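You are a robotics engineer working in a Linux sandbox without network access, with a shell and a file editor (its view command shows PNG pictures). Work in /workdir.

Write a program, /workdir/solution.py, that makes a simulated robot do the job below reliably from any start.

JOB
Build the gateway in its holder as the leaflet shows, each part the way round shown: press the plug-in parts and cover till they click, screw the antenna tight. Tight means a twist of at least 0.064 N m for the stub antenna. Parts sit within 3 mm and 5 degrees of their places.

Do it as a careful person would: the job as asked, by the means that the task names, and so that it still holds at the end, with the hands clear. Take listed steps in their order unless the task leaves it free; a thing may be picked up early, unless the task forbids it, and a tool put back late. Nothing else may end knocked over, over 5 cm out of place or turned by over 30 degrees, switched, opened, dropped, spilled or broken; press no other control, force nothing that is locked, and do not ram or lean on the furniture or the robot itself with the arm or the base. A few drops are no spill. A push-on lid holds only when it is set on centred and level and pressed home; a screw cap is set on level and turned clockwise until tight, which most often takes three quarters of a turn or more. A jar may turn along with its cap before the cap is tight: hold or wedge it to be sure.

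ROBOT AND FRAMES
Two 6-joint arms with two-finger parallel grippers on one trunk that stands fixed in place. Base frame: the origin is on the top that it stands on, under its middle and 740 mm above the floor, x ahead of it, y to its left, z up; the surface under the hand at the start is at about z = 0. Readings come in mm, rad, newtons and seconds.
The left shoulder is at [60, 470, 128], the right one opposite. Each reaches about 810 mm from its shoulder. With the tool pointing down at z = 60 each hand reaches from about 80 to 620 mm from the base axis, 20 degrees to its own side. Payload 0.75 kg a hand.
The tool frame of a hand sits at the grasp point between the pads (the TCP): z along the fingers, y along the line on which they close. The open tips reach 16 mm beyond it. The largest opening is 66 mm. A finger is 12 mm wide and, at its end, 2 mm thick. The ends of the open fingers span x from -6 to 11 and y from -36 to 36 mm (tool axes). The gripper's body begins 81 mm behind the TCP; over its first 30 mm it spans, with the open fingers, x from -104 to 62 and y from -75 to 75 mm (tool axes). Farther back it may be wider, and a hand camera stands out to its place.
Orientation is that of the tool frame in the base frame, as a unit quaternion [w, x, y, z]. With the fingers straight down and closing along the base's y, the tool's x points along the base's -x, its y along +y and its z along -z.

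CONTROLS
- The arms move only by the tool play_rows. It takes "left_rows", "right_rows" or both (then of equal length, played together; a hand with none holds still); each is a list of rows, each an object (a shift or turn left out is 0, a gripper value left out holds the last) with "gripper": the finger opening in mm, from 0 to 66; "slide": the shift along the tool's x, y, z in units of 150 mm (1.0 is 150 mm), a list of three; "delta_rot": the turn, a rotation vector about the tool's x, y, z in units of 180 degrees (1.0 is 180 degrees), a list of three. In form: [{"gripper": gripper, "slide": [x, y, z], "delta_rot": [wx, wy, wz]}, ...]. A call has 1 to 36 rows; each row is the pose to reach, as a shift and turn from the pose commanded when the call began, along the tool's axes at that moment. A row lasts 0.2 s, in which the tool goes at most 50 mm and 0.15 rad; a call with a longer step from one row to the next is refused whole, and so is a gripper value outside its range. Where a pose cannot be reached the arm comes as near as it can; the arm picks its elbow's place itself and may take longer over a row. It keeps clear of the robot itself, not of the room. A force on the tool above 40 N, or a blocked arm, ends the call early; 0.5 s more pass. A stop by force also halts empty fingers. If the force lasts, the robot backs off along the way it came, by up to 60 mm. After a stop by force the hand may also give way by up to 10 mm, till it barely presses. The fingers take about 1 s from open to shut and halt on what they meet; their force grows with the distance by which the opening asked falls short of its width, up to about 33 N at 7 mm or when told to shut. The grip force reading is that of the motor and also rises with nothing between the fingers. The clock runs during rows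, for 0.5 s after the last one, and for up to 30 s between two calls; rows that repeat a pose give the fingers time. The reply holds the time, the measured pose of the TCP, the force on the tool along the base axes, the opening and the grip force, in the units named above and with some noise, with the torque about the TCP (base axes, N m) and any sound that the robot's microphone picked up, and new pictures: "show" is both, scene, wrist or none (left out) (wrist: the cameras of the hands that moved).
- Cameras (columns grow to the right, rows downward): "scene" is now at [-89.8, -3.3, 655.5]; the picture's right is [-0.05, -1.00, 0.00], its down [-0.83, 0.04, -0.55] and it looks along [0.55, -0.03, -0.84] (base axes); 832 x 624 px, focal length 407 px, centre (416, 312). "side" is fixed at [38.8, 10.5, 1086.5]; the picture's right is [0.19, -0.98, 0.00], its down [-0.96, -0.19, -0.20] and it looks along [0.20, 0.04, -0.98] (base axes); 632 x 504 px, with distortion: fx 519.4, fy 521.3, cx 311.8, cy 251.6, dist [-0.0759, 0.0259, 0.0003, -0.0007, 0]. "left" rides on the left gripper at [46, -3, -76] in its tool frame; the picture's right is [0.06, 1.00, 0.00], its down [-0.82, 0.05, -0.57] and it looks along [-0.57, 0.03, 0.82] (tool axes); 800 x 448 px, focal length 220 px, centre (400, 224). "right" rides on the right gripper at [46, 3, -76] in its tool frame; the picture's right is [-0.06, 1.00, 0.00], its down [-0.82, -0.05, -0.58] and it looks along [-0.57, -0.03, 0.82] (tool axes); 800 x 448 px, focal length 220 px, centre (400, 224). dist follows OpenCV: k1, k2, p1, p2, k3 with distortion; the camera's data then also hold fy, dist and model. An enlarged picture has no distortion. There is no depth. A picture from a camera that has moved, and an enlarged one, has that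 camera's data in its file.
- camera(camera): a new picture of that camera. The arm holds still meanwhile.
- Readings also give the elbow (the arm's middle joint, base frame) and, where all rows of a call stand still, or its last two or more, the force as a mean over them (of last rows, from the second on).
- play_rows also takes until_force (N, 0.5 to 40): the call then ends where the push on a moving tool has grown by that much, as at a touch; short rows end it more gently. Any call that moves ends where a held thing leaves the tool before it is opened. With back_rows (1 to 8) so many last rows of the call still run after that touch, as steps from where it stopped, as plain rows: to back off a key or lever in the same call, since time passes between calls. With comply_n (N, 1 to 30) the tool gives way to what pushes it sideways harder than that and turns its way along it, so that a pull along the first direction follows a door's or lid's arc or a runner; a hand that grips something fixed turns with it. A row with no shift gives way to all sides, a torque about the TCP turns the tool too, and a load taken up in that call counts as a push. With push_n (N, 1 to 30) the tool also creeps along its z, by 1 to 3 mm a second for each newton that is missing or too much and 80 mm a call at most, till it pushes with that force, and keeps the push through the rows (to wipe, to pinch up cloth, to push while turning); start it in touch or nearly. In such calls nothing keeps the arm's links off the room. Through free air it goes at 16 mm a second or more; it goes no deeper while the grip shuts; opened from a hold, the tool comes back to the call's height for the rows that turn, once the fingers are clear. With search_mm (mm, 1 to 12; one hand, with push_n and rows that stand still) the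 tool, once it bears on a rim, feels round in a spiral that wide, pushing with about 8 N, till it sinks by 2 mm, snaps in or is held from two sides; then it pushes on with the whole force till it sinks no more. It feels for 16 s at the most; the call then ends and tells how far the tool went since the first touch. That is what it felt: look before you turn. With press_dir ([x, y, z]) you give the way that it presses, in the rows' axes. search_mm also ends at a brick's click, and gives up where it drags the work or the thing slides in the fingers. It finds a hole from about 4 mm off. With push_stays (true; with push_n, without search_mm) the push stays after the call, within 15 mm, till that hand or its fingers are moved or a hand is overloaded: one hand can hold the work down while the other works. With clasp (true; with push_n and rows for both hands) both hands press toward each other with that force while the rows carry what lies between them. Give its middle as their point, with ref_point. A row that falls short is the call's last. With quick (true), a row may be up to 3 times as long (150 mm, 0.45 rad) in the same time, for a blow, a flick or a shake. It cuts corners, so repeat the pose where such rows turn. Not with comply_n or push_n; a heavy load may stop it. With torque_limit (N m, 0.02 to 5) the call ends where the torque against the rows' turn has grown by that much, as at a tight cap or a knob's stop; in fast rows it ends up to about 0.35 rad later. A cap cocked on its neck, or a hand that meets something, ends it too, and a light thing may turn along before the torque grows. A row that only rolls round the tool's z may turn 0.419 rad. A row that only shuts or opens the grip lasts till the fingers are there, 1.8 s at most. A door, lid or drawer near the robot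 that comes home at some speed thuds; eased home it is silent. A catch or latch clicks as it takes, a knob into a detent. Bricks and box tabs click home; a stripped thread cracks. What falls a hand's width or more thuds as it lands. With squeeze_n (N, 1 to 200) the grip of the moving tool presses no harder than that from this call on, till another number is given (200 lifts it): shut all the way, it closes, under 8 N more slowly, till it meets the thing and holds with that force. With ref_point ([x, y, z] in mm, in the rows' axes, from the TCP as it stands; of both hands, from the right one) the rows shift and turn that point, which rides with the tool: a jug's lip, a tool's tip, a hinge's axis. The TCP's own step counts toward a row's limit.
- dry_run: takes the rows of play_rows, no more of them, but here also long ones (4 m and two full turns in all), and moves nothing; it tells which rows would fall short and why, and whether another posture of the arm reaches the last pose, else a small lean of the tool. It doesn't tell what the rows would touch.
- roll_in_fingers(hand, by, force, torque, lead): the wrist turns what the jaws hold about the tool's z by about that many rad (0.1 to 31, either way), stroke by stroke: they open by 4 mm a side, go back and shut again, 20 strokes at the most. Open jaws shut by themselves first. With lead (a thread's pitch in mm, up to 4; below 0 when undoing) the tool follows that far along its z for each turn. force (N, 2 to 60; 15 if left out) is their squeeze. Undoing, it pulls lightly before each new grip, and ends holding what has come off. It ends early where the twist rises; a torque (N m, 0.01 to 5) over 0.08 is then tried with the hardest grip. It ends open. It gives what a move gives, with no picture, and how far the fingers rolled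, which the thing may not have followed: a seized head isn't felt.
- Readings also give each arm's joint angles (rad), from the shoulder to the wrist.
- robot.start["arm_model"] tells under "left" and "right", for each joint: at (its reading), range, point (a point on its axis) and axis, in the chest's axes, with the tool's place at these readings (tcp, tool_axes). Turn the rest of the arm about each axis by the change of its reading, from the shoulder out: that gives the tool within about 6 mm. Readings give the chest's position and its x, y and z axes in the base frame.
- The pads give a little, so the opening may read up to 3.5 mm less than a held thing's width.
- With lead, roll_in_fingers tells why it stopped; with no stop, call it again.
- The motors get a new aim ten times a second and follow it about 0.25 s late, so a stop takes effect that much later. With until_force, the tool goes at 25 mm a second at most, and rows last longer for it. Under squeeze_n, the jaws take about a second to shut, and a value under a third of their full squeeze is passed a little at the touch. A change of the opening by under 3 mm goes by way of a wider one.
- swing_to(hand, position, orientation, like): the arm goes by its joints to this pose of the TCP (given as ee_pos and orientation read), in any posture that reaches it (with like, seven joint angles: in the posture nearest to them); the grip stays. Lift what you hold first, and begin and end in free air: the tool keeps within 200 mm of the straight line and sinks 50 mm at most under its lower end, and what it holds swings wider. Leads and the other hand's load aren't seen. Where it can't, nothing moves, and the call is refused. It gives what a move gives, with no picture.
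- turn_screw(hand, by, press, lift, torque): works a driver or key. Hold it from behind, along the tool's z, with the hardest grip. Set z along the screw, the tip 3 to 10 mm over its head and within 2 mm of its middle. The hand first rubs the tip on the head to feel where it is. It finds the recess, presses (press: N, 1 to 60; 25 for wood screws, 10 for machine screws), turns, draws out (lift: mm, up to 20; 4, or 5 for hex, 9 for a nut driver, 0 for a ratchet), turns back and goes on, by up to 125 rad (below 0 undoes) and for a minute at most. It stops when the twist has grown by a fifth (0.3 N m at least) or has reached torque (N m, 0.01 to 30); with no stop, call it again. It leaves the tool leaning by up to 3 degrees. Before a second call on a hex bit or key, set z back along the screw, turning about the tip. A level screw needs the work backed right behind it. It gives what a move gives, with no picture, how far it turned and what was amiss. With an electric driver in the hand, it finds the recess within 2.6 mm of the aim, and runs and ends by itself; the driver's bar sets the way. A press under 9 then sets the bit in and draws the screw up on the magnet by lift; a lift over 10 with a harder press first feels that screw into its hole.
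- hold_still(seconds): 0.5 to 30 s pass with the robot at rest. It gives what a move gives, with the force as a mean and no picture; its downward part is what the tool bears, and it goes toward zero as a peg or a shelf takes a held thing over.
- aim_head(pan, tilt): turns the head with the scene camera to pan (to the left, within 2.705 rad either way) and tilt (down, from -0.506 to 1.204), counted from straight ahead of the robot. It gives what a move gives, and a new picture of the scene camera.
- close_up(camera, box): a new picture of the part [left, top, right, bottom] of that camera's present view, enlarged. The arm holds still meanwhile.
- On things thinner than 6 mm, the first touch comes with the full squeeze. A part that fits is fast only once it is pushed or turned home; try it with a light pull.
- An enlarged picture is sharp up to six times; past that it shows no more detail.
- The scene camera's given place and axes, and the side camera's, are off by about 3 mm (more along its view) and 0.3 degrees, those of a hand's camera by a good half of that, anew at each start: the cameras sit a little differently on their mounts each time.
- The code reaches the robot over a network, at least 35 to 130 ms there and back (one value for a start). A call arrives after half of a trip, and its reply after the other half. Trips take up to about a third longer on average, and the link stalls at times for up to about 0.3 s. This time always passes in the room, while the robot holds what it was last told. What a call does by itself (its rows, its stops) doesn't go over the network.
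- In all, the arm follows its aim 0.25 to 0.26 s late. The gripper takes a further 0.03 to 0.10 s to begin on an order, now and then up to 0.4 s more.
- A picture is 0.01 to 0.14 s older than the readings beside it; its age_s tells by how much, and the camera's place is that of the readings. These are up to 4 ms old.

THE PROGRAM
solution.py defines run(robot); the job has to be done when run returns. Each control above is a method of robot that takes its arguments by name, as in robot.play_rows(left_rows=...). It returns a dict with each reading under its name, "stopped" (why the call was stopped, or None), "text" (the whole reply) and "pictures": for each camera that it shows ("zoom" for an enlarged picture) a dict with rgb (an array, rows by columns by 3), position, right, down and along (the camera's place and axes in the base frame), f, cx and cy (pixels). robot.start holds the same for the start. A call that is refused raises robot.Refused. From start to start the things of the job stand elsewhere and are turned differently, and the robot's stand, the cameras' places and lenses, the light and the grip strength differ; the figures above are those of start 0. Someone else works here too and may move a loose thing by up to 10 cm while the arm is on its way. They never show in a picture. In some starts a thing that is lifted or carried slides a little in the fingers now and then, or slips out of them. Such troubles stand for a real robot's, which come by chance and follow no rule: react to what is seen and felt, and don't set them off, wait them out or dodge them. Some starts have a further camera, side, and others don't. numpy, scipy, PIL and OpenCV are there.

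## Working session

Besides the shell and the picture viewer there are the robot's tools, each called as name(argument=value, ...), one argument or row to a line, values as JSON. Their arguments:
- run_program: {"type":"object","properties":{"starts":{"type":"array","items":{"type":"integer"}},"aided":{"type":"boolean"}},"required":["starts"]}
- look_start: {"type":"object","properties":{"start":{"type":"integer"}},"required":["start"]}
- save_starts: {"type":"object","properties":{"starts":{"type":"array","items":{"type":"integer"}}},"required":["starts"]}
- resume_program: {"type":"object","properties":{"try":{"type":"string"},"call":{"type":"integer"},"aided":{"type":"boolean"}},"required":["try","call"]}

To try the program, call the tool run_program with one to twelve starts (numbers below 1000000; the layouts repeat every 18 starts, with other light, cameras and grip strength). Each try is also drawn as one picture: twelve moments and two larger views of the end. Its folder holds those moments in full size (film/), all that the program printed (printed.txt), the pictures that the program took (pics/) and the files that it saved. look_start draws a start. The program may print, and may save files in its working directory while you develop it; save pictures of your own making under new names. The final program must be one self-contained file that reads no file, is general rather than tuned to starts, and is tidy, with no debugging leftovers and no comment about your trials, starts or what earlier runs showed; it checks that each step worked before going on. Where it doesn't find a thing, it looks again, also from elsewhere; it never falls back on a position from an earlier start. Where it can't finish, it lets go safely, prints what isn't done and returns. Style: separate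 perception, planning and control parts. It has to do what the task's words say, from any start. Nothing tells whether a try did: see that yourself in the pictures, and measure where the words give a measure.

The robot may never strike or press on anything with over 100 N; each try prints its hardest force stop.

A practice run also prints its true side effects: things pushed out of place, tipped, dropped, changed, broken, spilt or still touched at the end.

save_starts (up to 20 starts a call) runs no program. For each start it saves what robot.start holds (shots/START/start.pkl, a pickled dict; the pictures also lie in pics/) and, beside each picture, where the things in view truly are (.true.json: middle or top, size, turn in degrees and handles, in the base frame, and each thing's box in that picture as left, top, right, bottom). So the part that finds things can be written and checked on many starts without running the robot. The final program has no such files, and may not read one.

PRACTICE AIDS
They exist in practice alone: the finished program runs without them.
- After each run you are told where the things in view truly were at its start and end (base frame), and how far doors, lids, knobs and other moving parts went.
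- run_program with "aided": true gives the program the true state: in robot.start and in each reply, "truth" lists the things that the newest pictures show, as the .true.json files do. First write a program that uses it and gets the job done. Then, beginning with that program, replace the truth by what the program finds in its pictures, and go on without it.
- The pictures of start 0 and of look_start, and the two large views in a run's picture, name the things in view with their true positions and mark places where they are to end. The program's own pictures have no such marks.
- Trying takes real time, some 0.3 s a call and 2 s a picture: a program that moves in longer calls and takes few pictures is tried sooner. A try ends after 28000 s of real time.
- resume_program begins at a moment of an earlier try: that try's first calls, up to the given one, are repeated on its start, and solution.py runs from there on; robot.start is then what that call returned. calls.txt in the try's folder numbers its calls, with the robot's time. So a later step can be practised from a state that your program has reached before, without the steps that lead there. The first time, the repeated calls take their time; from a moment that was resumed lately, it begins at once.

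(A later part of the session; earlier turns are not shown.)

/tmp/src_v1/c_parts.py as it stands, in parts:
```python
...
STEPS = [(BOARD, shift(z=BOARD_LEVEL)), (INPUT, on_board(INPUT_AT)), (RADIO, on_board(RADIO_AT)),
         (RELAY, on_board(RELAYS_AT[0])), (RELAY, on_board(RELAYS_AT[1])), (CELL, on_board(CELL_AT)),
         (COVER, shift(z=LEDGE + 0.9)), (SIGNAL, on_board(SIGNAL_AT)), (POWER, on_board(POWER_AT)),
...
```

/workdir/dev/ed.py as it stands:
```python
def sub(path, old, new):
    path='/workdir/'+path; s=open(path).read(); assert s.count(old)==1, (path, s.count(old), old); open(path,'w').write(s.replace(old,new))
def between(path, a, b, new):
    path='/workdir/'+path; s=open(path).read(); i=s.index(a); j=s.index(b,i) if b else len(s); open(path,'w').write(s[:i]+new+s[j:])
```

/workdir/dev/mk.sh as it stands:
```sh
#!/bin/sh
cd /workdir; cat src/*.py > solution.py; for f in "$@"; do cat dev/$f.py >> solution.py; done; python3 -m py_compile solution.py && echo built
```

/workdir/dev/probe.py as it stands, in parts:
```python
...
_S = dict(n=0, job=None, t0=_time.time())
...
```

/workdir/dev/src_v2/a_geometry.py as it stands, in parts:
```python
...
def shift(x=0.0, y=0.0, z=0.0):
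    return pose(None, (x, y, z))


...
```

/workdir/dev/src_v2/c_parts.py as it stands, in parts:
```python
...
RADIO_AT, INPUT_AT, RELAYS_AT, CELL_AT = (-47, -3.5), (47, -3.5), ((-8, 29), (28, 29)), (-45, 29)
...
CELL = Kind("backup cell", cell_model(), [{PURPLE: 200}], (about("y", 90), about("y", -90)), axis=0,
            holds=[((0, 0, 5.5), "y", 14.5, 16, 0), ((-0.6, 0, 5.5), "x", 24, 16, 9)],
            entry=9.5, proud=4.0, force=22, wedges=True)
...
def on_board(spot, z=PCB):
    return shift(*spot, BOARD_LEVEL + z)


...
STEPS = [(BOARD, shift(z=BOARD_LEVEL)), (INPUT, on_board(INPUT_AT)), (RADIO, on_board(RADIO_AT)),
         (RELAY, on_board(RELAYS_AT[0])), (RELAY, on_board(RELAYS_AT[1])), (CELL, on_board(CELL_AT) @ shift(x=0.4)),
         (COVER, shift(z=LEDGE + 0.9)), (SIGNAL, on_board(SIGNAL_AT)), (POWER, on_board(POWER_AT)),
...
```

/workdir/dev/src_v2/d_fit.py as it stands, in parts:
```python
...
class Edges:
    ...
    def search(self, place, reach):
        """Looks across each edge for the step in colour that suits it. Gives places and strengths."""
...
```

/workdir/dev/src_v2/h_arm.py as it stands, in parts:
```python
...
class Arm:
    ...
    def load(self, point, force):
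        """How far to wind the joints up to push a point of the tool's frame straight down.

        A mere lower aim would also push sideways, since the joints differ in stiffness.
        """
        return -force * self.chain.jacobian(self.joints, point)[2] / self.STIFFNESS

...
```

```bash
cd /workdir; cat > /tmp/c2.py <<'E'
import pickle,glob,sys,re,os,numpy as np
sys.path.insert(0,'/workdir/dev'); import solution_v2 as S
rows=[]
for f in sorted(glob.glob('runs/0[456]*/rec.pkl')):
    try: rec={r['n']:r for r in pickle.load(open(f,'rb'))}
    except Exception as e: continue
    L=open(os.path.dirname(f)+'/printed.txt',errors='ignore').read().split('\n')
    ends=[i for i,l in enumerate(L) if 'CHECK backup cell True' in l]
    if not ends: continue
    e=ends[0]; b=[i for i,l in enumerate(L) if 'plan backup cell' in l][0]; seg=L[b:e]
    num=lambda l:[[float(x) for x in g.split()] for g in re.findall(r'\[([^\]]*)\]',l)]
    helds=[l for l in seg if ' held o' in l]
    if not helds: continue
    h=helds[-1]; r=rec[int(re.search(r' o(\d+)',h).group(1))]
    camside='plus ' if r['tool'][1,0]<0 else 'minus'
    fails=sum('does not click' in l for l in seg)
    clk=[l for l in seg if l.endswith(' click')]
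    ag=seg[-1]; r2=rec[int(re.search(r' o(\d+)',ag).group(1))]; fx=seg[-2]
    rows.append('%s %-14s %-5s tilt%3.0f fails %d TRUE-est dy %5s  click dy %5.1f dz %4.1f fixed dy %5.1f | check cam %s dy %5.1f dz %5.1f'%(camside,f[5:18],r['side'],np.degrees(np.arcsin(r['tool'][1,2])),fails,num(h)[2][1] if 'TRUE' in h else '-',num(clk[0])[0][1],num(clk[0])[0][2],num(fx)[0][1] if 'fixed' in fx else 9,'plus ' if r2['tool'][1,0]<0 else 'minus',num(ag)[0][1],num(ag)[0][2]))
print('\n'.join(sorted(rows)))
E
python3 /tmp/c2.py
```

```text
Traceback (most recent call last):
  File "/tmp/c2.py", line 19, in <module>
    rows.append('%s %-14s %-5s tilt%3.0f fails %d TRUE-est dy %5s  click dy %5.1f dz %4.1f fixed dy %5.1f | check cam %s dy %5.1f dz %5.1f'%(camside,f[5:18],r['side'],np.degrees(np.arcsin(r['tool'][1,2])),fails,num(h)[2][1] if 'TRUE' in h else '-',num(clk[0])[0][1],num(clk[0])[0][2],num(fx)[0][1] if 'fixed' in fx else 9,'plus ' if r2['tool'][1,0]<0 else 'minus',num(ag)[0][1],num(ag)[0][2]))
                                                                                                                                                                                                                                                        ~~~~~~~~~~~^^^
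IndexError: list index out of range
```

```bash
cd /workdir; sed -i "s/    ag=seg\[-1\];/    if not clk or len(num(clk[0]))<2: clk=['[9 9 9]']\n    ag=seg[-1];/" /tmp/c2.py; sed -i "s/l.endswith(' click')\]/l.endswith('] click')]/" /tmp/c2.py; python3 /tmp/c2.py
```

```text
Traceback (most recent call last):
  File "/tmp/c2.py", line 19, in <module>
    ag=seg[-1]; r2=rec[int(re.search(r' o(\d+)',ag).group(1))]; fx=seg[-2]
                           ^^^^^^^^^^^^^^^^^^^^^^^^^^^^^^
AttributeError: 'NoneType' object has no attribute 'group'
```

```bash
cd /workdir; sed -i "s/    if not helds: continue/    if not helds or ' again' not in seg[-1]: continue/" /tmp/c2.py; python3 /tmp/c2.py
```

```text
minus 040_start4/re  left  tilt -0 fails 0 TRUE-est dy   0.5  click dy   1.1 dz -1.1 fixed dy   0.1 | check cam minus dy   1.4 dz   0.7
minus 041_start5/re  left  tilt -8 fails 0 TRUE-est dy  -0.6  click dy   0.9 dz -0.1 fixed dy   0.5 | check cam minus dy   1.3 dz   0.6
minus 046_start1023  right tilt -2 fails 0 TRUE-est dy  -1.2  click dy  -0.7 dz -3.3 fixed dy  -0.1 | check cam plus  dy  -0.7 dz  -0.1
minus 047_start1020  left  tilt -9 fails 0 TRUE-est dy  -0.8  click dy   1.9 dz -1.4 fixed dy   0.9 | check cam minus dy   1.2 dz   0.4
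minus 054_start3018  left  tilt  1 fails 0 TRUE-est dy  -1.5  click dy   1.1 dz -1.7 fixed dy   0.4 | check cam minus dy   0.9 dz   0.0
plus  042_start11/r  left  tilt 10 fails 0 TRUE-est dy  -1.9  click dy   0.3 dz -1.1 fixed dy   0.7 | check cam plus  dy  -0.8 dz   0.4
plus  042_start7/re  left  tilt -0 fails 0 TRUE-est dy  -1.6  click dy   1.1 dz -0.3 fixed dy   0.2 | check cam plus  dy   0.8 dz  -0.6
plus  046_start1014  right tilt  1 fails 0 TRUE-est dy  -0.3  click dy  -0.3 dz -2.9 fixed dy  -0.8 | check cam plus  dy  -1.2 dz   0.1
plus  046_start1016  left  tilt  0 fails 0 TRUE-est dy  -0.4  click dy   1.2 dz -1.9 fixed dy   0.4 | check cam plus  dy   0.6 dz  -1.7
plus  047_start1017  left  tilt 20 fails 0 TRUE-est dy  -1.1  click dy   0.6 dz -0.8 fixed dy  -0.5 | check cam plus  dy  -1.0 dz   1.1
plus  047_start1018  left  tilt  0 fails 0 TRUE-est dy  -0.4  click dy   0.2 dz -1.8 fixed dy  -0.9 | check cam plus  dy   0.6 dz  -0.3
plus  048_start1021  right tilt  0 fails 0 TRUE-est dy  -1.8  click dy  -0.6 dz -0.7 fixed dy  -0.2 | check cam plus  dy  -1.2 dz   0.8
plus  048_start1022  right tilt  0 fails 0 TRUE-est dy  -0.9  click dy  -0.3 dz -1.1 fixed dy  -0.3 | check cam plus  dy  -1.2 dz  -0.4
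plus  048_start1024  right tilt 20 fails 0 TRUE-est dy  -1.4  click dy  -0.5 dz -1.5 fixed dy  -0.4 | check cam plus  dy  -1.2 dz   1.1
plus  048_start1025  right tilt  0 fails 0 TRUE-est dy  -0.2  click dy  -0.4 dz  0.0 fixed dy  -0.1 | check cam plus  dy  -1.1 dz   0.4
plus  051_start2023  left  tilt -0 fails 1 TRUE-est dy  -2.3  click dy   0.5 dz -0.1 fixed dy   0.4 | check cam plus  dy   0.2 dz  -0.9
plus  051_start2027  left  tilt 10 fails 1 TRUE-est dy  -1.2  click dy   0.7 dz -0.1 fixed dy   1.3 | check cam plus  dy   0.0 dz  -0.0
plus  052_start3006  left  tilt  0 fails 0 TRUE-est dy  -0.4  click dy   0.8 dz -1.3 fixed dy   0.3 | check cam plus  dy   0.4 dz  -0.6
plus  052_start3007  right tilt 30 fails 0 TRUE-est dy  -0.2  click dy  -0.9 dz -2.0 fixed dy  -1.4 | check cam plus  dy  -0.3 dz  -0.0
plus  053_start3010  left  tilt-10 fails 0 TRUE-est dy  -1.7  click dy   0.3 dz -1.0 fixed dy   0.5 | check cam plus  dy  -1.0 dz   1.0
plus  054_start3019  right tilt -0 fails 0 TRUE-est dy  -0.1  click dy   0.1 dz -1.2 fixed dy  -0.9 | check cam plus  dy  -1.6 dz   0.5
plus  055_start2020  left  tilt-10 fails 0 TRUE-est dy  -1.3  click dy   0.9 dz -0.1 fixed dy  -0.0 | check cam plus  dy   0.5 dz   1.6
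plus  055_start2024  left  tilt  0 fails 0 TRUE-est dy  -1.1  click dy   1.3 dz -1.1 fixed dy   0.4 | check cam plus  dy  -1.2 dz   1.5
plus  055_start2027  left  tilt 10 fails 3 TRUE-est dy  -1.2  click dy  -0.4 dz  0.0 fixed dy   0.3 | check cam minus dy   0.1 dz  -0.1
plus  057_start2027  left  tilt  9 fails 0 TRUE-est dy  -1.9  click dy   2.3 dz -1.2 fixed dy   1.8 | check cam plus  dy  -0.1 dz  -0.0
```

```bash
cd /workdir; python3 - <<'E'
import sys; sys.path.insert(0,'dev')
from ed import sub
sub('src/c_parts.py',"(CELL, on_board(CELL_AT) @ shift(x=0.4)),","(CELL, on_board(CELL_AT)),")
E
cat > dev/x15.py <<'E'


_old_say = _say
def _say(*a):
    j = _S['job']
    if j.parts[4].fitted and (str(a[0]).startswith((' bear', ' centre', ' gripped', 'STATE')) or a[0] == 'CHECK' and a[1] == 'backup cell'): _old_say(*a)
E
dev/mk.sh probe x14 x15
```

```text
built
```

run_program(
  starts=[2030,2033,2034,2037,2027,2023,2024,3007],
  aided=true,
)

```text
start 2030: the program ran to its end; ended at 386 s after 361 calls; force stops 0; side effects: none; picture: runs/062_start2030/film.png
truly, at the start (base frame, mm): main board middle [298.0, 173.0, 16.0], turned -179.0 degrees; radio module middle [471.0, -78.0, 7.0], turned -29.0 degrees; input module middle [163.0, -252.0, 10.0], turned 129.0 degrees; relay middle [454.0, -475.0, 8.0], turned -170.0 degrees; relay middle [621.0, -320.0, 8.0], turned -51.0 degrees; backup cell middle [503.0, 77.0, 7.0], turned 100.0 degrees; gateway cover middle [384.0, 330.0, 19.0], turned 8.0 degrees; signal terminal middle [319.0, -382.0, 19.0], turned -117.0 degrees; power terminal middle [154.0, -79.0, 13.0], turned 42.0 degrees; stub antenna middle [353.0, -408.0, 35.0], turned -94.0 degrees; gateway housing middle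 [329.0, -50.0, 16.0], turned -90.0 degrees; kitting mat middle [284.0, -327.0, 8.0], turned -94.0 degrees; gateway leaflet middle [665.0, 14.0, 133.0], turned -87.0 degrees
truly, at the end (base frame, mm): main board middle [330.0, -50.0, 33.0], turned -90.0 degrees; radio module middle [326.0, -3.0, 27.0], turned -90.0 degrees; input module middle [327.0, -97.0, 27.0], turned -89.0 degrees; relay middle [359.0, -42.0, 28.0], turned -90.0 degrees; relay middle [359.0, -78.0, 28.0], turned -90.0 degrees; backup cell middle [359.0, -5.0, 27.0], turned -90.0 degrees; gateway cover middle [384.0, 330.0, 19.0], turned 8.0 degrees; signal terminal middle [319.0, -382.0, 19.0], turned -117.0 degrees; power terminal middle [154.0, -79.0, 13.0], turned 42.0 degrees; stub antenna middle [353.0, -408.0, 35.0], turned -94.0 degrees; gateway housing middle [329.0, -50.0, 16.0], turned -90.0 degrees; gateway leaflet middle [665.0, 14.0, 133.0], turned -87.0 degrees; kitting mat middle [284.0, -327.0, 8.0], turned -94.0 degrees
251.4 STATE 176
285.3  gripped off by [-1.6 0.0 1.3] gap 13.2
309.6 STATE 214
Setback with the backup cell: it is not where it was
328.7 STATE 236
360.4  gripped off by [-0.1 0.0 -0.8] gap 13.2
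379.8  bear 6 r0.0 [-0.3 -0.2 3.3][0.1 -0.0 0.1] F [-3.5 -7.9 8.5] -
380.8  bear 10 r0.0 [-0.6 -0.8 -0.8][-0.1 0.1 0.1] F [1.7 2.0 9.8] click
385.0 CHECK backup cell True TRUE-est [0.0 -0.6 -0.2] yaw -90.0 tilt 121 foot 17.0
CELL DONE

start 2033: the program ran to its end; ended at 298 s after 343 calls; force stops 0; side effects: none; picture: runs/062_start2033/film.png
truly, at the start (base frame, mm): main board middle [119.0, 158.0, 16.0], turned -81.0 degrees; radio module middle [344.0, -394.0, 13.0], turned 161.0 degrees; input module middle [494.0, -318.0, 7.0], turned 28.0 degrees; relay middle [67.0, -242.0, 8.0], turned -135.0 degrees; relay middle [109.0, -84.0, 8.0], turned 24.0 degrees; backup cell middle [415.0, -470.0, 7.0], turned 154.0 degrees; gateway cover middle [383.0, 267.0, 19.0], turned -75.0 degrees; signal terminal middle [409.0, -290.0, 19.0], turned 179.0 degrees; power terminal middle [458.0, -307.0, 6.0], turned 105.0 degrees; stub antenna middle [394.0, -390.0, 35.0], turned -98.0 degrees; kitting mat middle [330.0, -305.0, 8.0], turned -98.0 degrees; gateway housing middle [329.0, -50.0, 16.0], turned -90.0 degrees; gateway leaflet middle [612.0, 25.0, 133.0], turned -100.0 degrees
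truly, at the end (base frame, mm): main board middle [330.0, -49.0, 33.0], turned -90.0 degrees; radio module middle [327.0, -2.0, 27.0], turned -90.0 degrees; input module middle [327.0, -96.0, 27.0], turned -90.0 degrees; relay middle [359.0, -41.0, 28.0], turned -90.0 degrees; relay middle [359.0, -77.0, 28.0], turned -90.0 degrees; backup cell middle [359.0, -5.0, 28.0], turned -90.0 degrees; gateway cover middle [383.0, 267.0, 19.0], turned -75.0 degrees; signal terminal middle [409.0, -290.0, 19.0], turned 179.0 degrees; power terminal middle [458.0, -307.0, 6.0], turned 105.0 degrees; stub antenna middle [394.0, -390.0, 35.0], turned -98.0 degrees; gateway housing middle [329.0, -50.0, 16.0], turned -90.0 degrees; gateway leaflet middle [612.0, 25.0, 133.0], turned -100.0 degrees; kitting mat middle [330.0, -305.0, 8.0], turned -98.0 degrees
251.9 STATE 311
266.3  gripped off by [1.6 0.0 -1.1] gap 13.3
290.2  bear 6 r0.0 [-0.5 0.0 3.3][-0.1 -0.1 -0.0] F [-2.9 -4.7 8.1] -
291.2  bear 10 r0.0 [-0.6 -0.0 3.2][0.0 -0.2 -0.0] F [4.7 6.3 16.9] -
292.2  bear 14 r0.0 [-0.5 -0.0 3.1][0.0 -0.2 -0.0] F [2.3 4.3 19.5] -
293.2  centre x1 [-0.3 0.2 -0.3][-0.8 0.3 -0.0] F [-5.7 -10.1 2.4] click
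297.4 CHECK backup cell True TRUE-est [0.0 -0.6 0.8] yaw -90.0 tilt 0 foot 20.0
CELL DONE

start 2034: the program ran to its end; ended at 331 s after 214 calls; force stops 0; side effects: none; picture: runs/062_start2034/film.png
truly, at the start (base frame, mm): main board middle [116.0, 268.0, 16.0], turned -177.0 degrees; radio module middle [247.0, -271.0, 13.0], turned 177.0 degrees; input module middle [424.0, -56.0, 7.0], turned -85.0 degrees; relay middle [458.0, -233.0, 8.0], turned 176.0 degrees; relay middle [411.0, 48.0, 8.0], turned 66.0 degrees; backup cell middle [413.0, 101.0, 7.0], turned 47.0 degrees; gateway cover middle [366.0, 261.0, 19.0], turned 9.0 degrees; signal terminal middle [449.0, -4.0, 13.0], turned -156.0 degrees; power terminal middle [150.0, -278.0, 13.0], turned 110.0 degrees; stub antenna middle [371.0, -360.0, 35.0], turned -92.0 degrees; gateway housing middle [279.0, 0.0, 16.0], turned -90.0 degrees; kitting mat middle [299.0, -282.0, 8.0], turned -92.0 degrees; gateway leaflet middle [613.0, 55.0, 133.0], turned -96.0 degrees
truly, at the end (base frame, mm): main board middle [280.0, -1.0, 33.0], turned -90.0 degrees; radio module middle [276.0, 46.0, 27.0], turned -90.0 degrees; input module middle [277.0, -48.0, 27.0], turned -90.0 degrees; relay middle [309.0, -29.0, 28.0], turned -90.0 degrees; relay middle [309.0, 7.0, 28.0], turned 90.0 degrees; backup cell middle [309.0, 44.0, 28.0], turned -90.0 degrees; gateway cover middle [366.0, 261.0, 19.0], turned 9.0 degrees; signal terminal middle [449.0, -4.0, 13.0], turned -156.0 degrees; power terminal middle [150.0, -278.0, 13.0], turned 110.0 degrees; stub antenna middle [371.0, -360.0, 35.0], turned -92.0 degrees; gateway housing middle [279.0, 0.0, 16.0], turned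 -90.0 degrees; gateway leaflet middle [613.0, 55.0, 133.0], turned -96.0 degrees; kitting mat middle [299.0, -282.0, 8.0], turned -92.0 degrees
270.5 STATE 176
290.9  gripped off by [0.9 0.0 -0.8] gap 13.3
321.9  centre x1 [-0.1 0.0 4.7][-0.3 -0.0 0.0] F [5.1 -9.4 -0.8] -
323.1  bear 6 r0.0 [-0.4 0.6 3.6][0.3 0.1 0.0] F [-1.3 5.4 8.5] -
324.3  centre x1 [-0.2 -0.1 3.5][0.5 0.2 0.1] F [-2.8 3.6 7.4] -
325.3  bear 10 r0.0 [0.1 -0.2 0.1][0.4 0.2 0.1] F [1.8 -2.9 10.1] click
329.5 CHECK backup cell True TRUE-est [0.0 -1.6 0.8] yaw -90.0 tilt 4 foot 20.0
CELL DONE

start 2037: the program ran to its end; ended at 424 s after 426 calls; force stops 0; side effects: none; picture: runs/062_start2037/film.png
truly, at the start (base frame, mm): main board middle [168.0, 165.0, 16.0], turned 122.0 degrees; radio module middle [453.0, -238.0, 11.0], turned -73.0 degrees; input module middle [186.0, -44.0, 7.0], turned -178.0 degrees; relay middle [237.0, -19.0, 8.0], turned -68.0 degrees; relay middle [188.0, -356.0, 8.0], turned -131.0 degrees; backup cell middle [500.0, -172.0, 7.0], turned -113.0 degrees; gateway cover middle [319.0, 321.0, 19.0], turned -2.0 degrees; signal terminal middle [533.0, -65.0, 13.0], turned -64.0 degrees; power terminal middle [298.0, -114.0, 19.0], turned 151.0 degrees; stub antenna middle [415.0, -295.0, 35.0], turned -90.0 degrees; kitting mat middle [340.0, -220.0, 8.0], turned -90.0 degrees; gateway housing middle [329.0, 50.0, 16.0], turned -90.0 degrees; gateway leaflet middle [665.0, 38.0, 133.0], turned -89.0 degrees
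truly, at the end (base frame, mm): main board middle [329.0, 50.0, 33.0], turned -90.0 degrees; radio module middle [326.0, 97.0, 27.0], turned -90.0 degrees; input module middle [326.0, 3.0, 27.0], turned -90.0 degrees; relay middle [358.0, 22.0, 28.0], turned -90.0 degrees; relay middle [358.0, 58.0, 28.0], turned 90.0 degrees; backup cell middle [358.0, 95.0, 27.0], turned -90.0 degrees; gateway cover middle [319.0, 321.0, 19.0], turned -2.0 degrees; signal terminal middle [533.0, -65.0, 13.0], turned -64.0 degrees; power terminal middle [298.0, -114.0, 19.0], turned 151.0 degrees; stub antenna middle [415.0, -295.0, 35.0], turned -90.0 degrees; gateway housing middle [328.0, 50.0, 16.0], turned -90.0 degrees; gateway leaflet middle [665.0, 38.0, 133.0], turned -89.0 degrees; kitting mat middle [340.0, -220.0, 8.0], turned -90.0 degrees
258.9 STATE 258
279.1  gripped off by [-0.7 0.0 0.3] gap 13.0
Setback with the backup cell: it does not sit in the fingers as planned
313.3 STATE 293
348.8  gripped off by [-0.5 0.0 -0.5] gap 13.1
370.7 STATE 379
393.3  gripped off by [-0.1 0.0 1.3] gap 13.3
416.4  bear 6 r0.0 [0.0 0.7 2.0][0.1 -0.1 -0.2] F [-0.7 0.0 8.9] -
417.4  centre x1 [-0.1 0.6 2.0][0.2 0.3 -0.1] F [-4.9 7.9 3.2] -
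418.5  bear 10 r0.0 [0.1 1.0 -2.2][0.5 0.2 -0.1] F [0.1 0.4 10.0] click
422.8 CHECK backup cell True TRUE-est [-1.0 -0.6 -0.2] yaw -90.0 tilt 2 foot 20.0
CELL DONE

start 2027: the program ran to its end; ended at 487 s after 748 calls; force stops 0; side effects: none; picture: runs/062_start2027/film.png
truly, at the start (base frame, mm): main board middle [83.0, 231.0, 16.0], turned -139.0 degrees; radio module middle [27.0, -103.0, 7.0], turned 132.0 degrees; input module middle [338.0, -367.0, 7.0], turned -98.0 degrees; relay middle [494.0, -240.0, 8.0], turned -87.0 degrees; relay middle [271.0, -344.0, 8.0], turned -162.0 degrees; backup cell middle [427.0, 12.0, 7.0], turned 144.0 degrees; gateway cover middle [367.0, 408.0, 19.0], turned -123.0 degrees; signal terminal middle [429.0, -50.0, 13.0], turned 3.0 degrees; power terminal middle [230.0, -116.0, 19.0], turned 97.0 degrees; stub antenna middle [348.0, -228.0, 35.0], turned -92.0 degrees; gateway housing middle [279.0, 100.0, 16.0], turned -90.0 degrees; kitting mat middle [275.0, -151.0, 8.0], turned -92.0 degrees; gateway leaflet middle [605.0, 43.0, 133.0], turned -88.0 degrees
truly, at the end (base frame, mm): main board middle [279.0, 101.0, 33.0], turned -90.0 degrees; radio module middle [276.0, 148.0, 27.0], turned -90.0 degrees; input module middle [276.0, 54.0, 27.0], turned -90.0 degrees; relay middle [308.0, 109.0, 28.0], turned -90.0 degrees; relay middle [308.0, 73.0, 28.0], turned 91.0 degrees; backup cell middle [308.0, 146.0, 27.0], turned -90.0 degrees; gateway cover middle [367.0, 408.0, 19.0], turned -123.0 degrees; signal terminal middle [429.0, -50.0, 13.0], turned 3.0 degrees; power terminal middle [230.0, -116.0, 19.0], turned 97.0 degrees; stub antenna middle [348.0, -228.0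, 35.0], turned -92.0 degrees; gateway housing middle [278.0, 100.0, 16.0], turned -90.0 degrees; gateway leaflet middle [605.0, 43.0, 133.0], turned -88.0 degrees; kitting mat middle [275.0, -151.0, 8.0], turned -92.0 degrees
.0 [-0.5 1.0 2.1][-0.2 0.1 0.0] F [-1.8 2.6 12.9] -
375.0  centre x4 [-0.4 1.0 2.1][-0.3 0.2 -0.1] F [1.1 -4.6 -2.6] -
376.0  bear 14 r0.0 [-0.5 1.0 2.1][-0.4 0.1 0.1] F [0.2 -1.2 18.6] -
382.0  centre x6 [0.5 -0.6 2.3][0.6 0.2 0.6] F [-3.2 11.5 4.3] -
383.0  bear 6 r0.0 [0.5 -0.7 2.2][0.3 0.0 0.4] F [2.0 -3.2 13.3] -
389.0  centre x6 [0.6 -0.7 2.1][0.6 0.1 0.4] F [0.9 3.5 -0.4] -
389.9  bear 10 r0.0 [0.6 -0.8 2.1][0.3 -0.2 0.5] F [-0.6 -0.6 15.9] -
395.9  centre x6 [0.5 -0.8 2.1][0.3 0.0 0.3] F [-3.1 10.9 5.6] -
396.9  bear 14 r0.0 [0.5 -0.9 1.9][0.1 -0.1 0.3] F [1.8 -1.5 19.5] -
397.9  centre x1 [0.3 -0.5 1.9][-0.1 -0.0 -0.1] F [4.5 -7.6 1.5] -
398.9  bear 6 r0.0 [-0.0 -0.0 2.1][-0.3 -0.1 0.0] F [-2.2 2.9 8.4] -
399.9  bear 10 r0.0 [-0.1 -0.0 2.1][-0.3 -0.1 0.2] F [-0.9 0.9 15.0] -
400.9  bear 14 r0.0 [-0.0 0.0 2.1][-0.1 -0.1 0.2] F [-0.7 1.0 18.9] -
401.8  bear 18 r0.0 [-0.0 0.0 2.0][-0.1 -0.1 0.2] F [-1.0 0.8 23.0] -
402.8  bear 22 r0.0 [0.0 -0.1 2.0][-0.2 -0.2 0.2] F [-4.0 4.4 26.1] -
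408.8  centre x6 [-0.4 0.8 2.0][-0.4 0.1 -0.4] F [2.8 -10.0 0.0] -
409.8  bear 6 r0.0 [-0.3 0.9 2.1][-0.4 -0.1 -0.1] F [-2.1 2.9 8.3] -
410.8  bear 10 r0.0 [-0.4 0.9 2.1][-0.2 0.1 0.0] F [-3.1 2.3 13.3] -
411.8  centre x1 [-0.3 0.9 2.0][-0.1 0.2 0.0] F [-0.2 -0.3 2.5] -
412.8  bear 14 r0.0 [-0.3 1.0 2.0][-0.2 0.1 0.0] F [1.1 -1.6 19.4] -
413.8  bear 18 r0.0 [-0.3 0.9 2.0][-0.3 0.0 0.0] F [-0.8 0.6 23.3] -
414.7  bear 22 r0.0 [-0.3 0.8 1.9][-0.3 0.0 0.0] F [-4.0 5.0 26.2] -
420.7  centre x6 [0.6 -0.8 2.1][0.4 0.1 0.4] F [2.3 3.8 3.5] -
421.7  bear 6 r0.0 [0.5 -0.9 2.0][0.3 0.0 0.3] F [1.1 -1.6 13.3] -
427.7  centre x6 [0.5 -1.0 2.1][0.3 -0.1 0.5] F [-2.8 9.6 4.4] -
428.6  bear 10 r0.0 [0.5 -1.0 1.9][0.2 -0.2 0.5] F [0.6 -1.3 17.2] -
429.6  bear 14 r0.0 [0.5 -1.0 1.9][0.1 -0.1 0.3] F [0.4 0.8 20.3] -
430.6  bear 18 r0.0 [0.5 -1.0 1.8][0.1 -0.1 0.3] F [1.1 -2.2 25.7] -
431.6  bear 22 r0.0 [0.5 -1.0 1.8][0.0 -0.1 0.3] F [-0.8 1.5 27.9] -
Setback with the backup cell: it does not click
443.1 STATE 717
465.8  gripped off by [0.2 0.0 0.4] gap 13.0
472.9  centre x6 [-1.1 -1.0 2.9][-0.5 0.1 -0.8] F [3.6 -11.6 -0.1] -
473.9  bear 6 r0.0 [-0.6 -1.1 3.1][-0.4 0.1 -0.1] F [-1.7 1.9 8.8] -
479.9  centre x6 [-0.6 -0.9 3.0][-0.4 0.0 -0.6] F [3.1 -10.8 0.9] -
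480.8  bear 10 r0.0 [-0.9 -0.2 2.0][-0.2 0.1 -0.2] F [-1.7 1.3 12.7] -
481.8  centre x1 [-1.0 0.6 -0.5][0.6 0.5 -0.2] F [-5.7 5.2 2.3] click
486.2 CHECK backup cell True TRUE-est [-1.0 0.4 -0.2] yaw -90.0 tilt 6 foot 19.0
CELL DONE

start 2023: the program ran to its end; ended at 391 s after 533 calls; force stops 0; side effects: none; picture: runs/062_start2023/film.png
truly, at the start (base frame, mm): main board middle [111.0, 204.0, 16.0], turned -41.0 degrees; radio module middle [129.0, -96.0, 7.0], turned -142.0 degrees; input module middle [253.0, -130.0, 11.0], turned 51.0 degrees; relay middle [249.0, 45.0, 7.0], turned 107.0 degrees; relay middle [225.0, -344.0, 8.0], turned 45.0 degrees; backup cell middle [489.0, -313.0, 11.0], turned 5.0 degrees; gateway cover middle [399.0, 411.0, 19.0], turned -126.0 degrees; signal terminal middle [497.0, -261.0, 6.0], turned -179.0 degrees; power terminal middle [472.0, -109.0, 19.0], turned -117.0 degrees; stub antenna middle [450.0, -290.0, 35.0], turned -90.0 degrees; gateway housing middle [329.0, 50.0, 16.0], turned -90.0 degrees; gateway leaflet middle [647.0, -11.0, 133.0], turned -81.0 degrees; kitting mat middle [375.0, -215.0, 8.0], turned -90.0 degrees
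truly, at the end (base frame, mm): main board middle [330.0, 49.0, 33.0], turned -90.0 degrees; radio module middle [327.0, 96.0, 27.0], turned -90.0 degrees; input module middle [327.0, 2.0, 27.0], turned -90.0 degrees; relay middle [359.0, 57.0, 28.0], turned 91.0 degrees; relay middle [360.0, 21.0, 28.0], turned -90.0 degrees; backup cell middle [359.0, 94.0, 27.0], turned -90.0 degrees; gateway cover middle [399.0, 411.0, 19.0], turned -126.0 degrees; signal terminal middle [497.0, -261.0, 6.0], turned -179.0 degrees; power terminal middle [472.0, -109.0, 19.0], turned -117.0 degrees; stub antenna middle [450.0, -290.0, 35.0], turned -90.0 degrees; gateway housing middle [329.0, 50.0, 16.0], turned -90.0 degrees; gateway leaflet middle [647.0, -11.0, 133.0], turned -81.0 degrees; kitting mat middle [375.0, -215.0, 8.0], turned -90.0 degrees
291.8 STATE 373
314.4  gripped off by [-1.4 0.0 0.4] gap 13.3
335.2 STATE 480
358.3  gripped off by [1.3 0.0 0.3] gap 13.3
380.4  bear 4 r1.5 [-0.9 0.9 4.5][0.2 0.3 0.1] F [-1.3 2.7 7.5] -
383.7  centre x2 [-0.0 -0.0 4.3][0.4 0.4 0.0] F [-7.1 8.2 5.4] -
384.7  bear 6 r0.0 [0.1 -0.4 1.0][0.0 0.2 0.1] F [4.1 -5.8 8.5] -
385.6  bear 10 r0.0 [0.0 -0.2 -0.4][-0.0 0.1 0.1] F [3.2 -3.2 12.4] click
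389.8 CHECK backup cell True TRUE-est [0.0 -1.6 -0.2] yaw -90.0 tilt 2 foot 20.0
CELL DONE

start 2024: the program ran to its end; ended at 436 s after 531 calls; force stops 0; side effects: none; picture: runs/062_start2024/film.png
truly, at the start (base frame, mm): main board middle [200.0, 236.0, 16.0], turned 104.0 degrees; radio module middle [580.0, -203.0, 7.0], turned 7.0 degrees; input module middle [447.0, -118.0, 11.0], turned -156.0 degrees; relay middle [258.0, -210.0, 14.0], turned -68.0 degrees; relay middle [124.0, -98.0, 8.0], turned 86.0 degrees; backup cell middle [616.0, -311.0, 7.0], turned -112.0 degrees; gateway cover middle [413.0, 297.0, 19.0], turned 74.0 degrees; signal terminal middle [516.0, -117.0, 13.0], turned -152.0 degrees; power terminal middle [327.0, -267.0, 19.0], turned -120.0 degrees; stub antenna middle [426.0, -307.0, 35.0], turned -82.0 degrees; gateway housing middle [329.0, 50.0, 16.0], turned -90.0 degrees; gateway leaflet middle [655.0, 110.0, 133.0], turned -91.0 degrees
truly, at the end (base frame, mm): main board middle [331.0, 50.0, 33.0], turned -90.0 degrees; radio module middle [327.0, 97.0, 27.0], turned -90.0 degrees; input module middle [327.0, 3.0, 27.0], turned -90.0 degrees; relay middle [360.0, 58.0, 28.0], turned 90.0 degrees; relay middle [360.0, 22.0, 28.0], turned -90.0 degrees; backup cell middle [360.0, 95.0, 27.0], turned -90.0 degrees; gateway cover middle [413.0, 297.0, 19.0], turned 74.0 degrees; signal terminal middle [516.0, -117.0, 13.0], turned -152.0 degrees; power terminal middle [327.0, -267.0, 19.0], turned -120.0 degrees; stub antenna middle [426.0, -307.0, 35.0], turned -82.0 degrees; gateway housing middle [329.0, 50.0, 16.0], turned -90.0 degrees; gateway leaflet middle [655.0, 110.0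, 133.0], turned -91.0 degrees; kitting mat middle [342.0, -242.0, 8.0], turned -82.0 degrees
343.6 STATE 401
364.1  gripped off by [1.3 0.0 -0.2] gap 13.1
391.0 STATE 479
411.7  gripped off by [0.0 0.0 -1.0] gap 13.1
429.8  bear 6 r0.0 [-0.3 -0.1 4.3][-0.1 -0.2 0.1] F [-1.1 1.1 8.4] -
430.7  bear 10 r0.0 [-0.6 0.7 -0.1][0.2 0.0 0.1] F [-0.3 1.3 11.0] click
435.0 CHECK backup cell True TRUE-est [1.0 -0.6 -0.2] yaw -90.0 tilt 14 foot 18.0
CELL DONE

start 3007: the program ran to its end; ended at 430 s after 590 calls; force stops 0; side effects: none; picture: runs/062_start3007/film.png
truly, at the start (base frame, mm): main board middle [253.0, 252.0, 16.0], turned -46.0 degrees; radio module middle [488.0, -164.0, 7.0], turned -19.0 degrees; input module middle [238.0, -202.0, 13.0], turned -117.0 degrees; relay middle [162.0, 34.0, 8.0], turned 155.0 degrees; relay middle [244.0, -317.0, 14.0], turned 58.0 degrees; backup cell middle [502.0, -55.0, 7.0], turned -173.0 degrees; gateway cover middle [486.0, 351.0, 19.0], turned -8.0 degrees; signal terminal middle [464.0, -54.0, 13.0], turned 103.0 degrees; power terminal middle [80.0, -210.0, 13.0], turned 112.0 degrees; stub antenna middle [410.0, -299.0, 35.0], turned -91.0 degrees; kitting mat middle [337.0, -223.0, 8.0], turned -91.0 degrees; gateway housing middle [329.0, 50.0, 16.0], turned -90.0 degrees; gateway leaflet middle [659.0, 42.0, 133.0], turned -98.0 degrees
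truly, at the end (base frame, mm): main board middle [331.0, 50.0, 33.0], turned -90.0 degrees; radio module middle [327.0, 97.0, 27.0], turned -90.0 degrees; input module middle [327.0, 3.0, 27.0], turned -90.0 degrees; relay middle [360.0, 22.0, 28.0], turned 90.0 degrees; relay middle [360.0, 58.0, 28.0], turned -90.0 degrees; backup cell middle [359.0, 95.0, 28.0], turned -90.0 degrees; gateway cover middle [486.0, 351.0, 19.0], turned -8.0 degrees; signal terminal middle [464.0, -54.0, 13.0], turned 103.0 degrees; power terminal middle [80.0, -210.0, 13.0], turned 112.0 degrees; stub antenna middle [410.0, -299.0, 35.0], turned -91.0 degrees; gateway housing middle [329.0, 50.0, 16.0], turned -90.0 degrees; gateway leaflet middle [659.0, 42.0, 133.0], turned -98.0 degrees; kitting mat middle [337.0, -223.0, 8.0], turned -91.0 degrees
Setback with the main board: it is not where it was
351.9 STATE 428
385.3  gripped off by [0.7 0.0 0.6] gap 13.0
417.6  bear 4 r1.5 [-0.5 -1.0 4.3][-0.4 -0.1 0.1] F [-4.6 -7.3 6.4] -
420.0  centre x1 [-0.0 -0.2 4.4][-0.1 -0.0 0.3] F [6.7 10.4 -1.2] -
420.9  bear 6 r0.0 [-0.5 -0.2 3.6][0.0 0.2 0.2] F [2.0 1.4 9.8] -
421.9  bear 10 r0.0 [-0.2 -0.3 2.0][-0.1 0.3 0.1] F [1.4 1.5 13.0] -
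422.9  bear 14 r0.0 [-0.5 -0.6 -0.5][-0.2 0.3 0.0] F [4.5 9.6 17.1] -
424.1  centre x1 [-0.0 0.9 -0.6][-0.7 0.5 0.3] F [-8.9 -14.7 8.2] -
425.0  bear 6 r0.0 [0.3 2.2 -1.5][-0.2 0.3 0.0] F [3.3 2.6 12.3] click
429.1 CHECK backup cell True TRUE-est [-0.0 -0.6 0.8] yaw -90.0 tilt 4 foot 20.0
CELL DONE
```

```bash
cd /workdir; dev/mk.sh; python3 dev/unused.py; diff dev/solution_v2.py solution.py; cp solution.py dev/solution_v3.py; grep -n -i -E "open\(|pickle|truth|import " solution.py; grep -n -i -E "\b(trial|start [0-9]|run [0-9]|earlier run|debug)" solution.py; md5sum solution.py
```

```text
built
unused defs ['run']
unused attrs []
long []
445c445
<          (RELAY, on_board(RELAYS_AT[0])), (RELAY, on_board(RELAYS_AT[1])), (CELL, on_board(CELL_AT) @ shift(x=0.4)),
---
>          (RELAY, on_board(RELAYS_AT[0])), (RELAY, on_board(RELAYS_AT[1])), (CELL, on_board(CELL_AT)),
2071c2071,2075
<         """Brings a part down into its seat. Tells whether it went home; a wedged part is let go, not pulled out."""
---
>         """Brings a part down into its seat, and tells whether it went home.
> 
>         A part that wedges is also tried a little way along its axis, since an end may catch on the socket's rim.
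>         If it stays wedged, it is let go rather than pulled out.
>         """
2077a2082,2088
>         def press(over, hardest):
>             for force in np.arange(6, hardest + 1, 4):
>                 if is_above(1.2) or kind.wedges:
>                     arm.centre(over, point, 3)
>                 if not arm.clicked and arm.force[2] < 30 and (force < 12 or not is_above(kind.proud + 3)):
>                     arm.bear(over, point, force)
> 
2087,2088c2098,2103
<         for rubbed in (False, True):
<             if rubbed and not arm.clicked:
---
>         if kind.wedges:
>             for hardest, along in itertools.product((kind.force - 8, kind.force), (0, -1.5, 1.5)):
>                 press(shift(*hold.move.target[:3, kind.axis] * along) @ tool, hardest)
>         else:
>             press(tool, kind.force)
>             if not arm.clicked:
2090,2094c2105
<             for force in np.arange(6, kind.force + 1, 4):
<                 if is_above(1.2) or kind.wedges:
<                     arm.centre(tool, point, 3)
<                 if not arm.clicked and arm.force[2] < 30 and (force < 12 or not is_above(kind.proud + 3)):
<                     arm.bear(tool, point, force)
---
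>             press(tool, kind.force)
6:import functools
7:import itertools
8:import math
9:import re
11:import cv2
12:import numpy as np
13:from scipy.spatial.transform import Rotation
30baae038ae8b49af99fee63726f1b9d  solution.py
```

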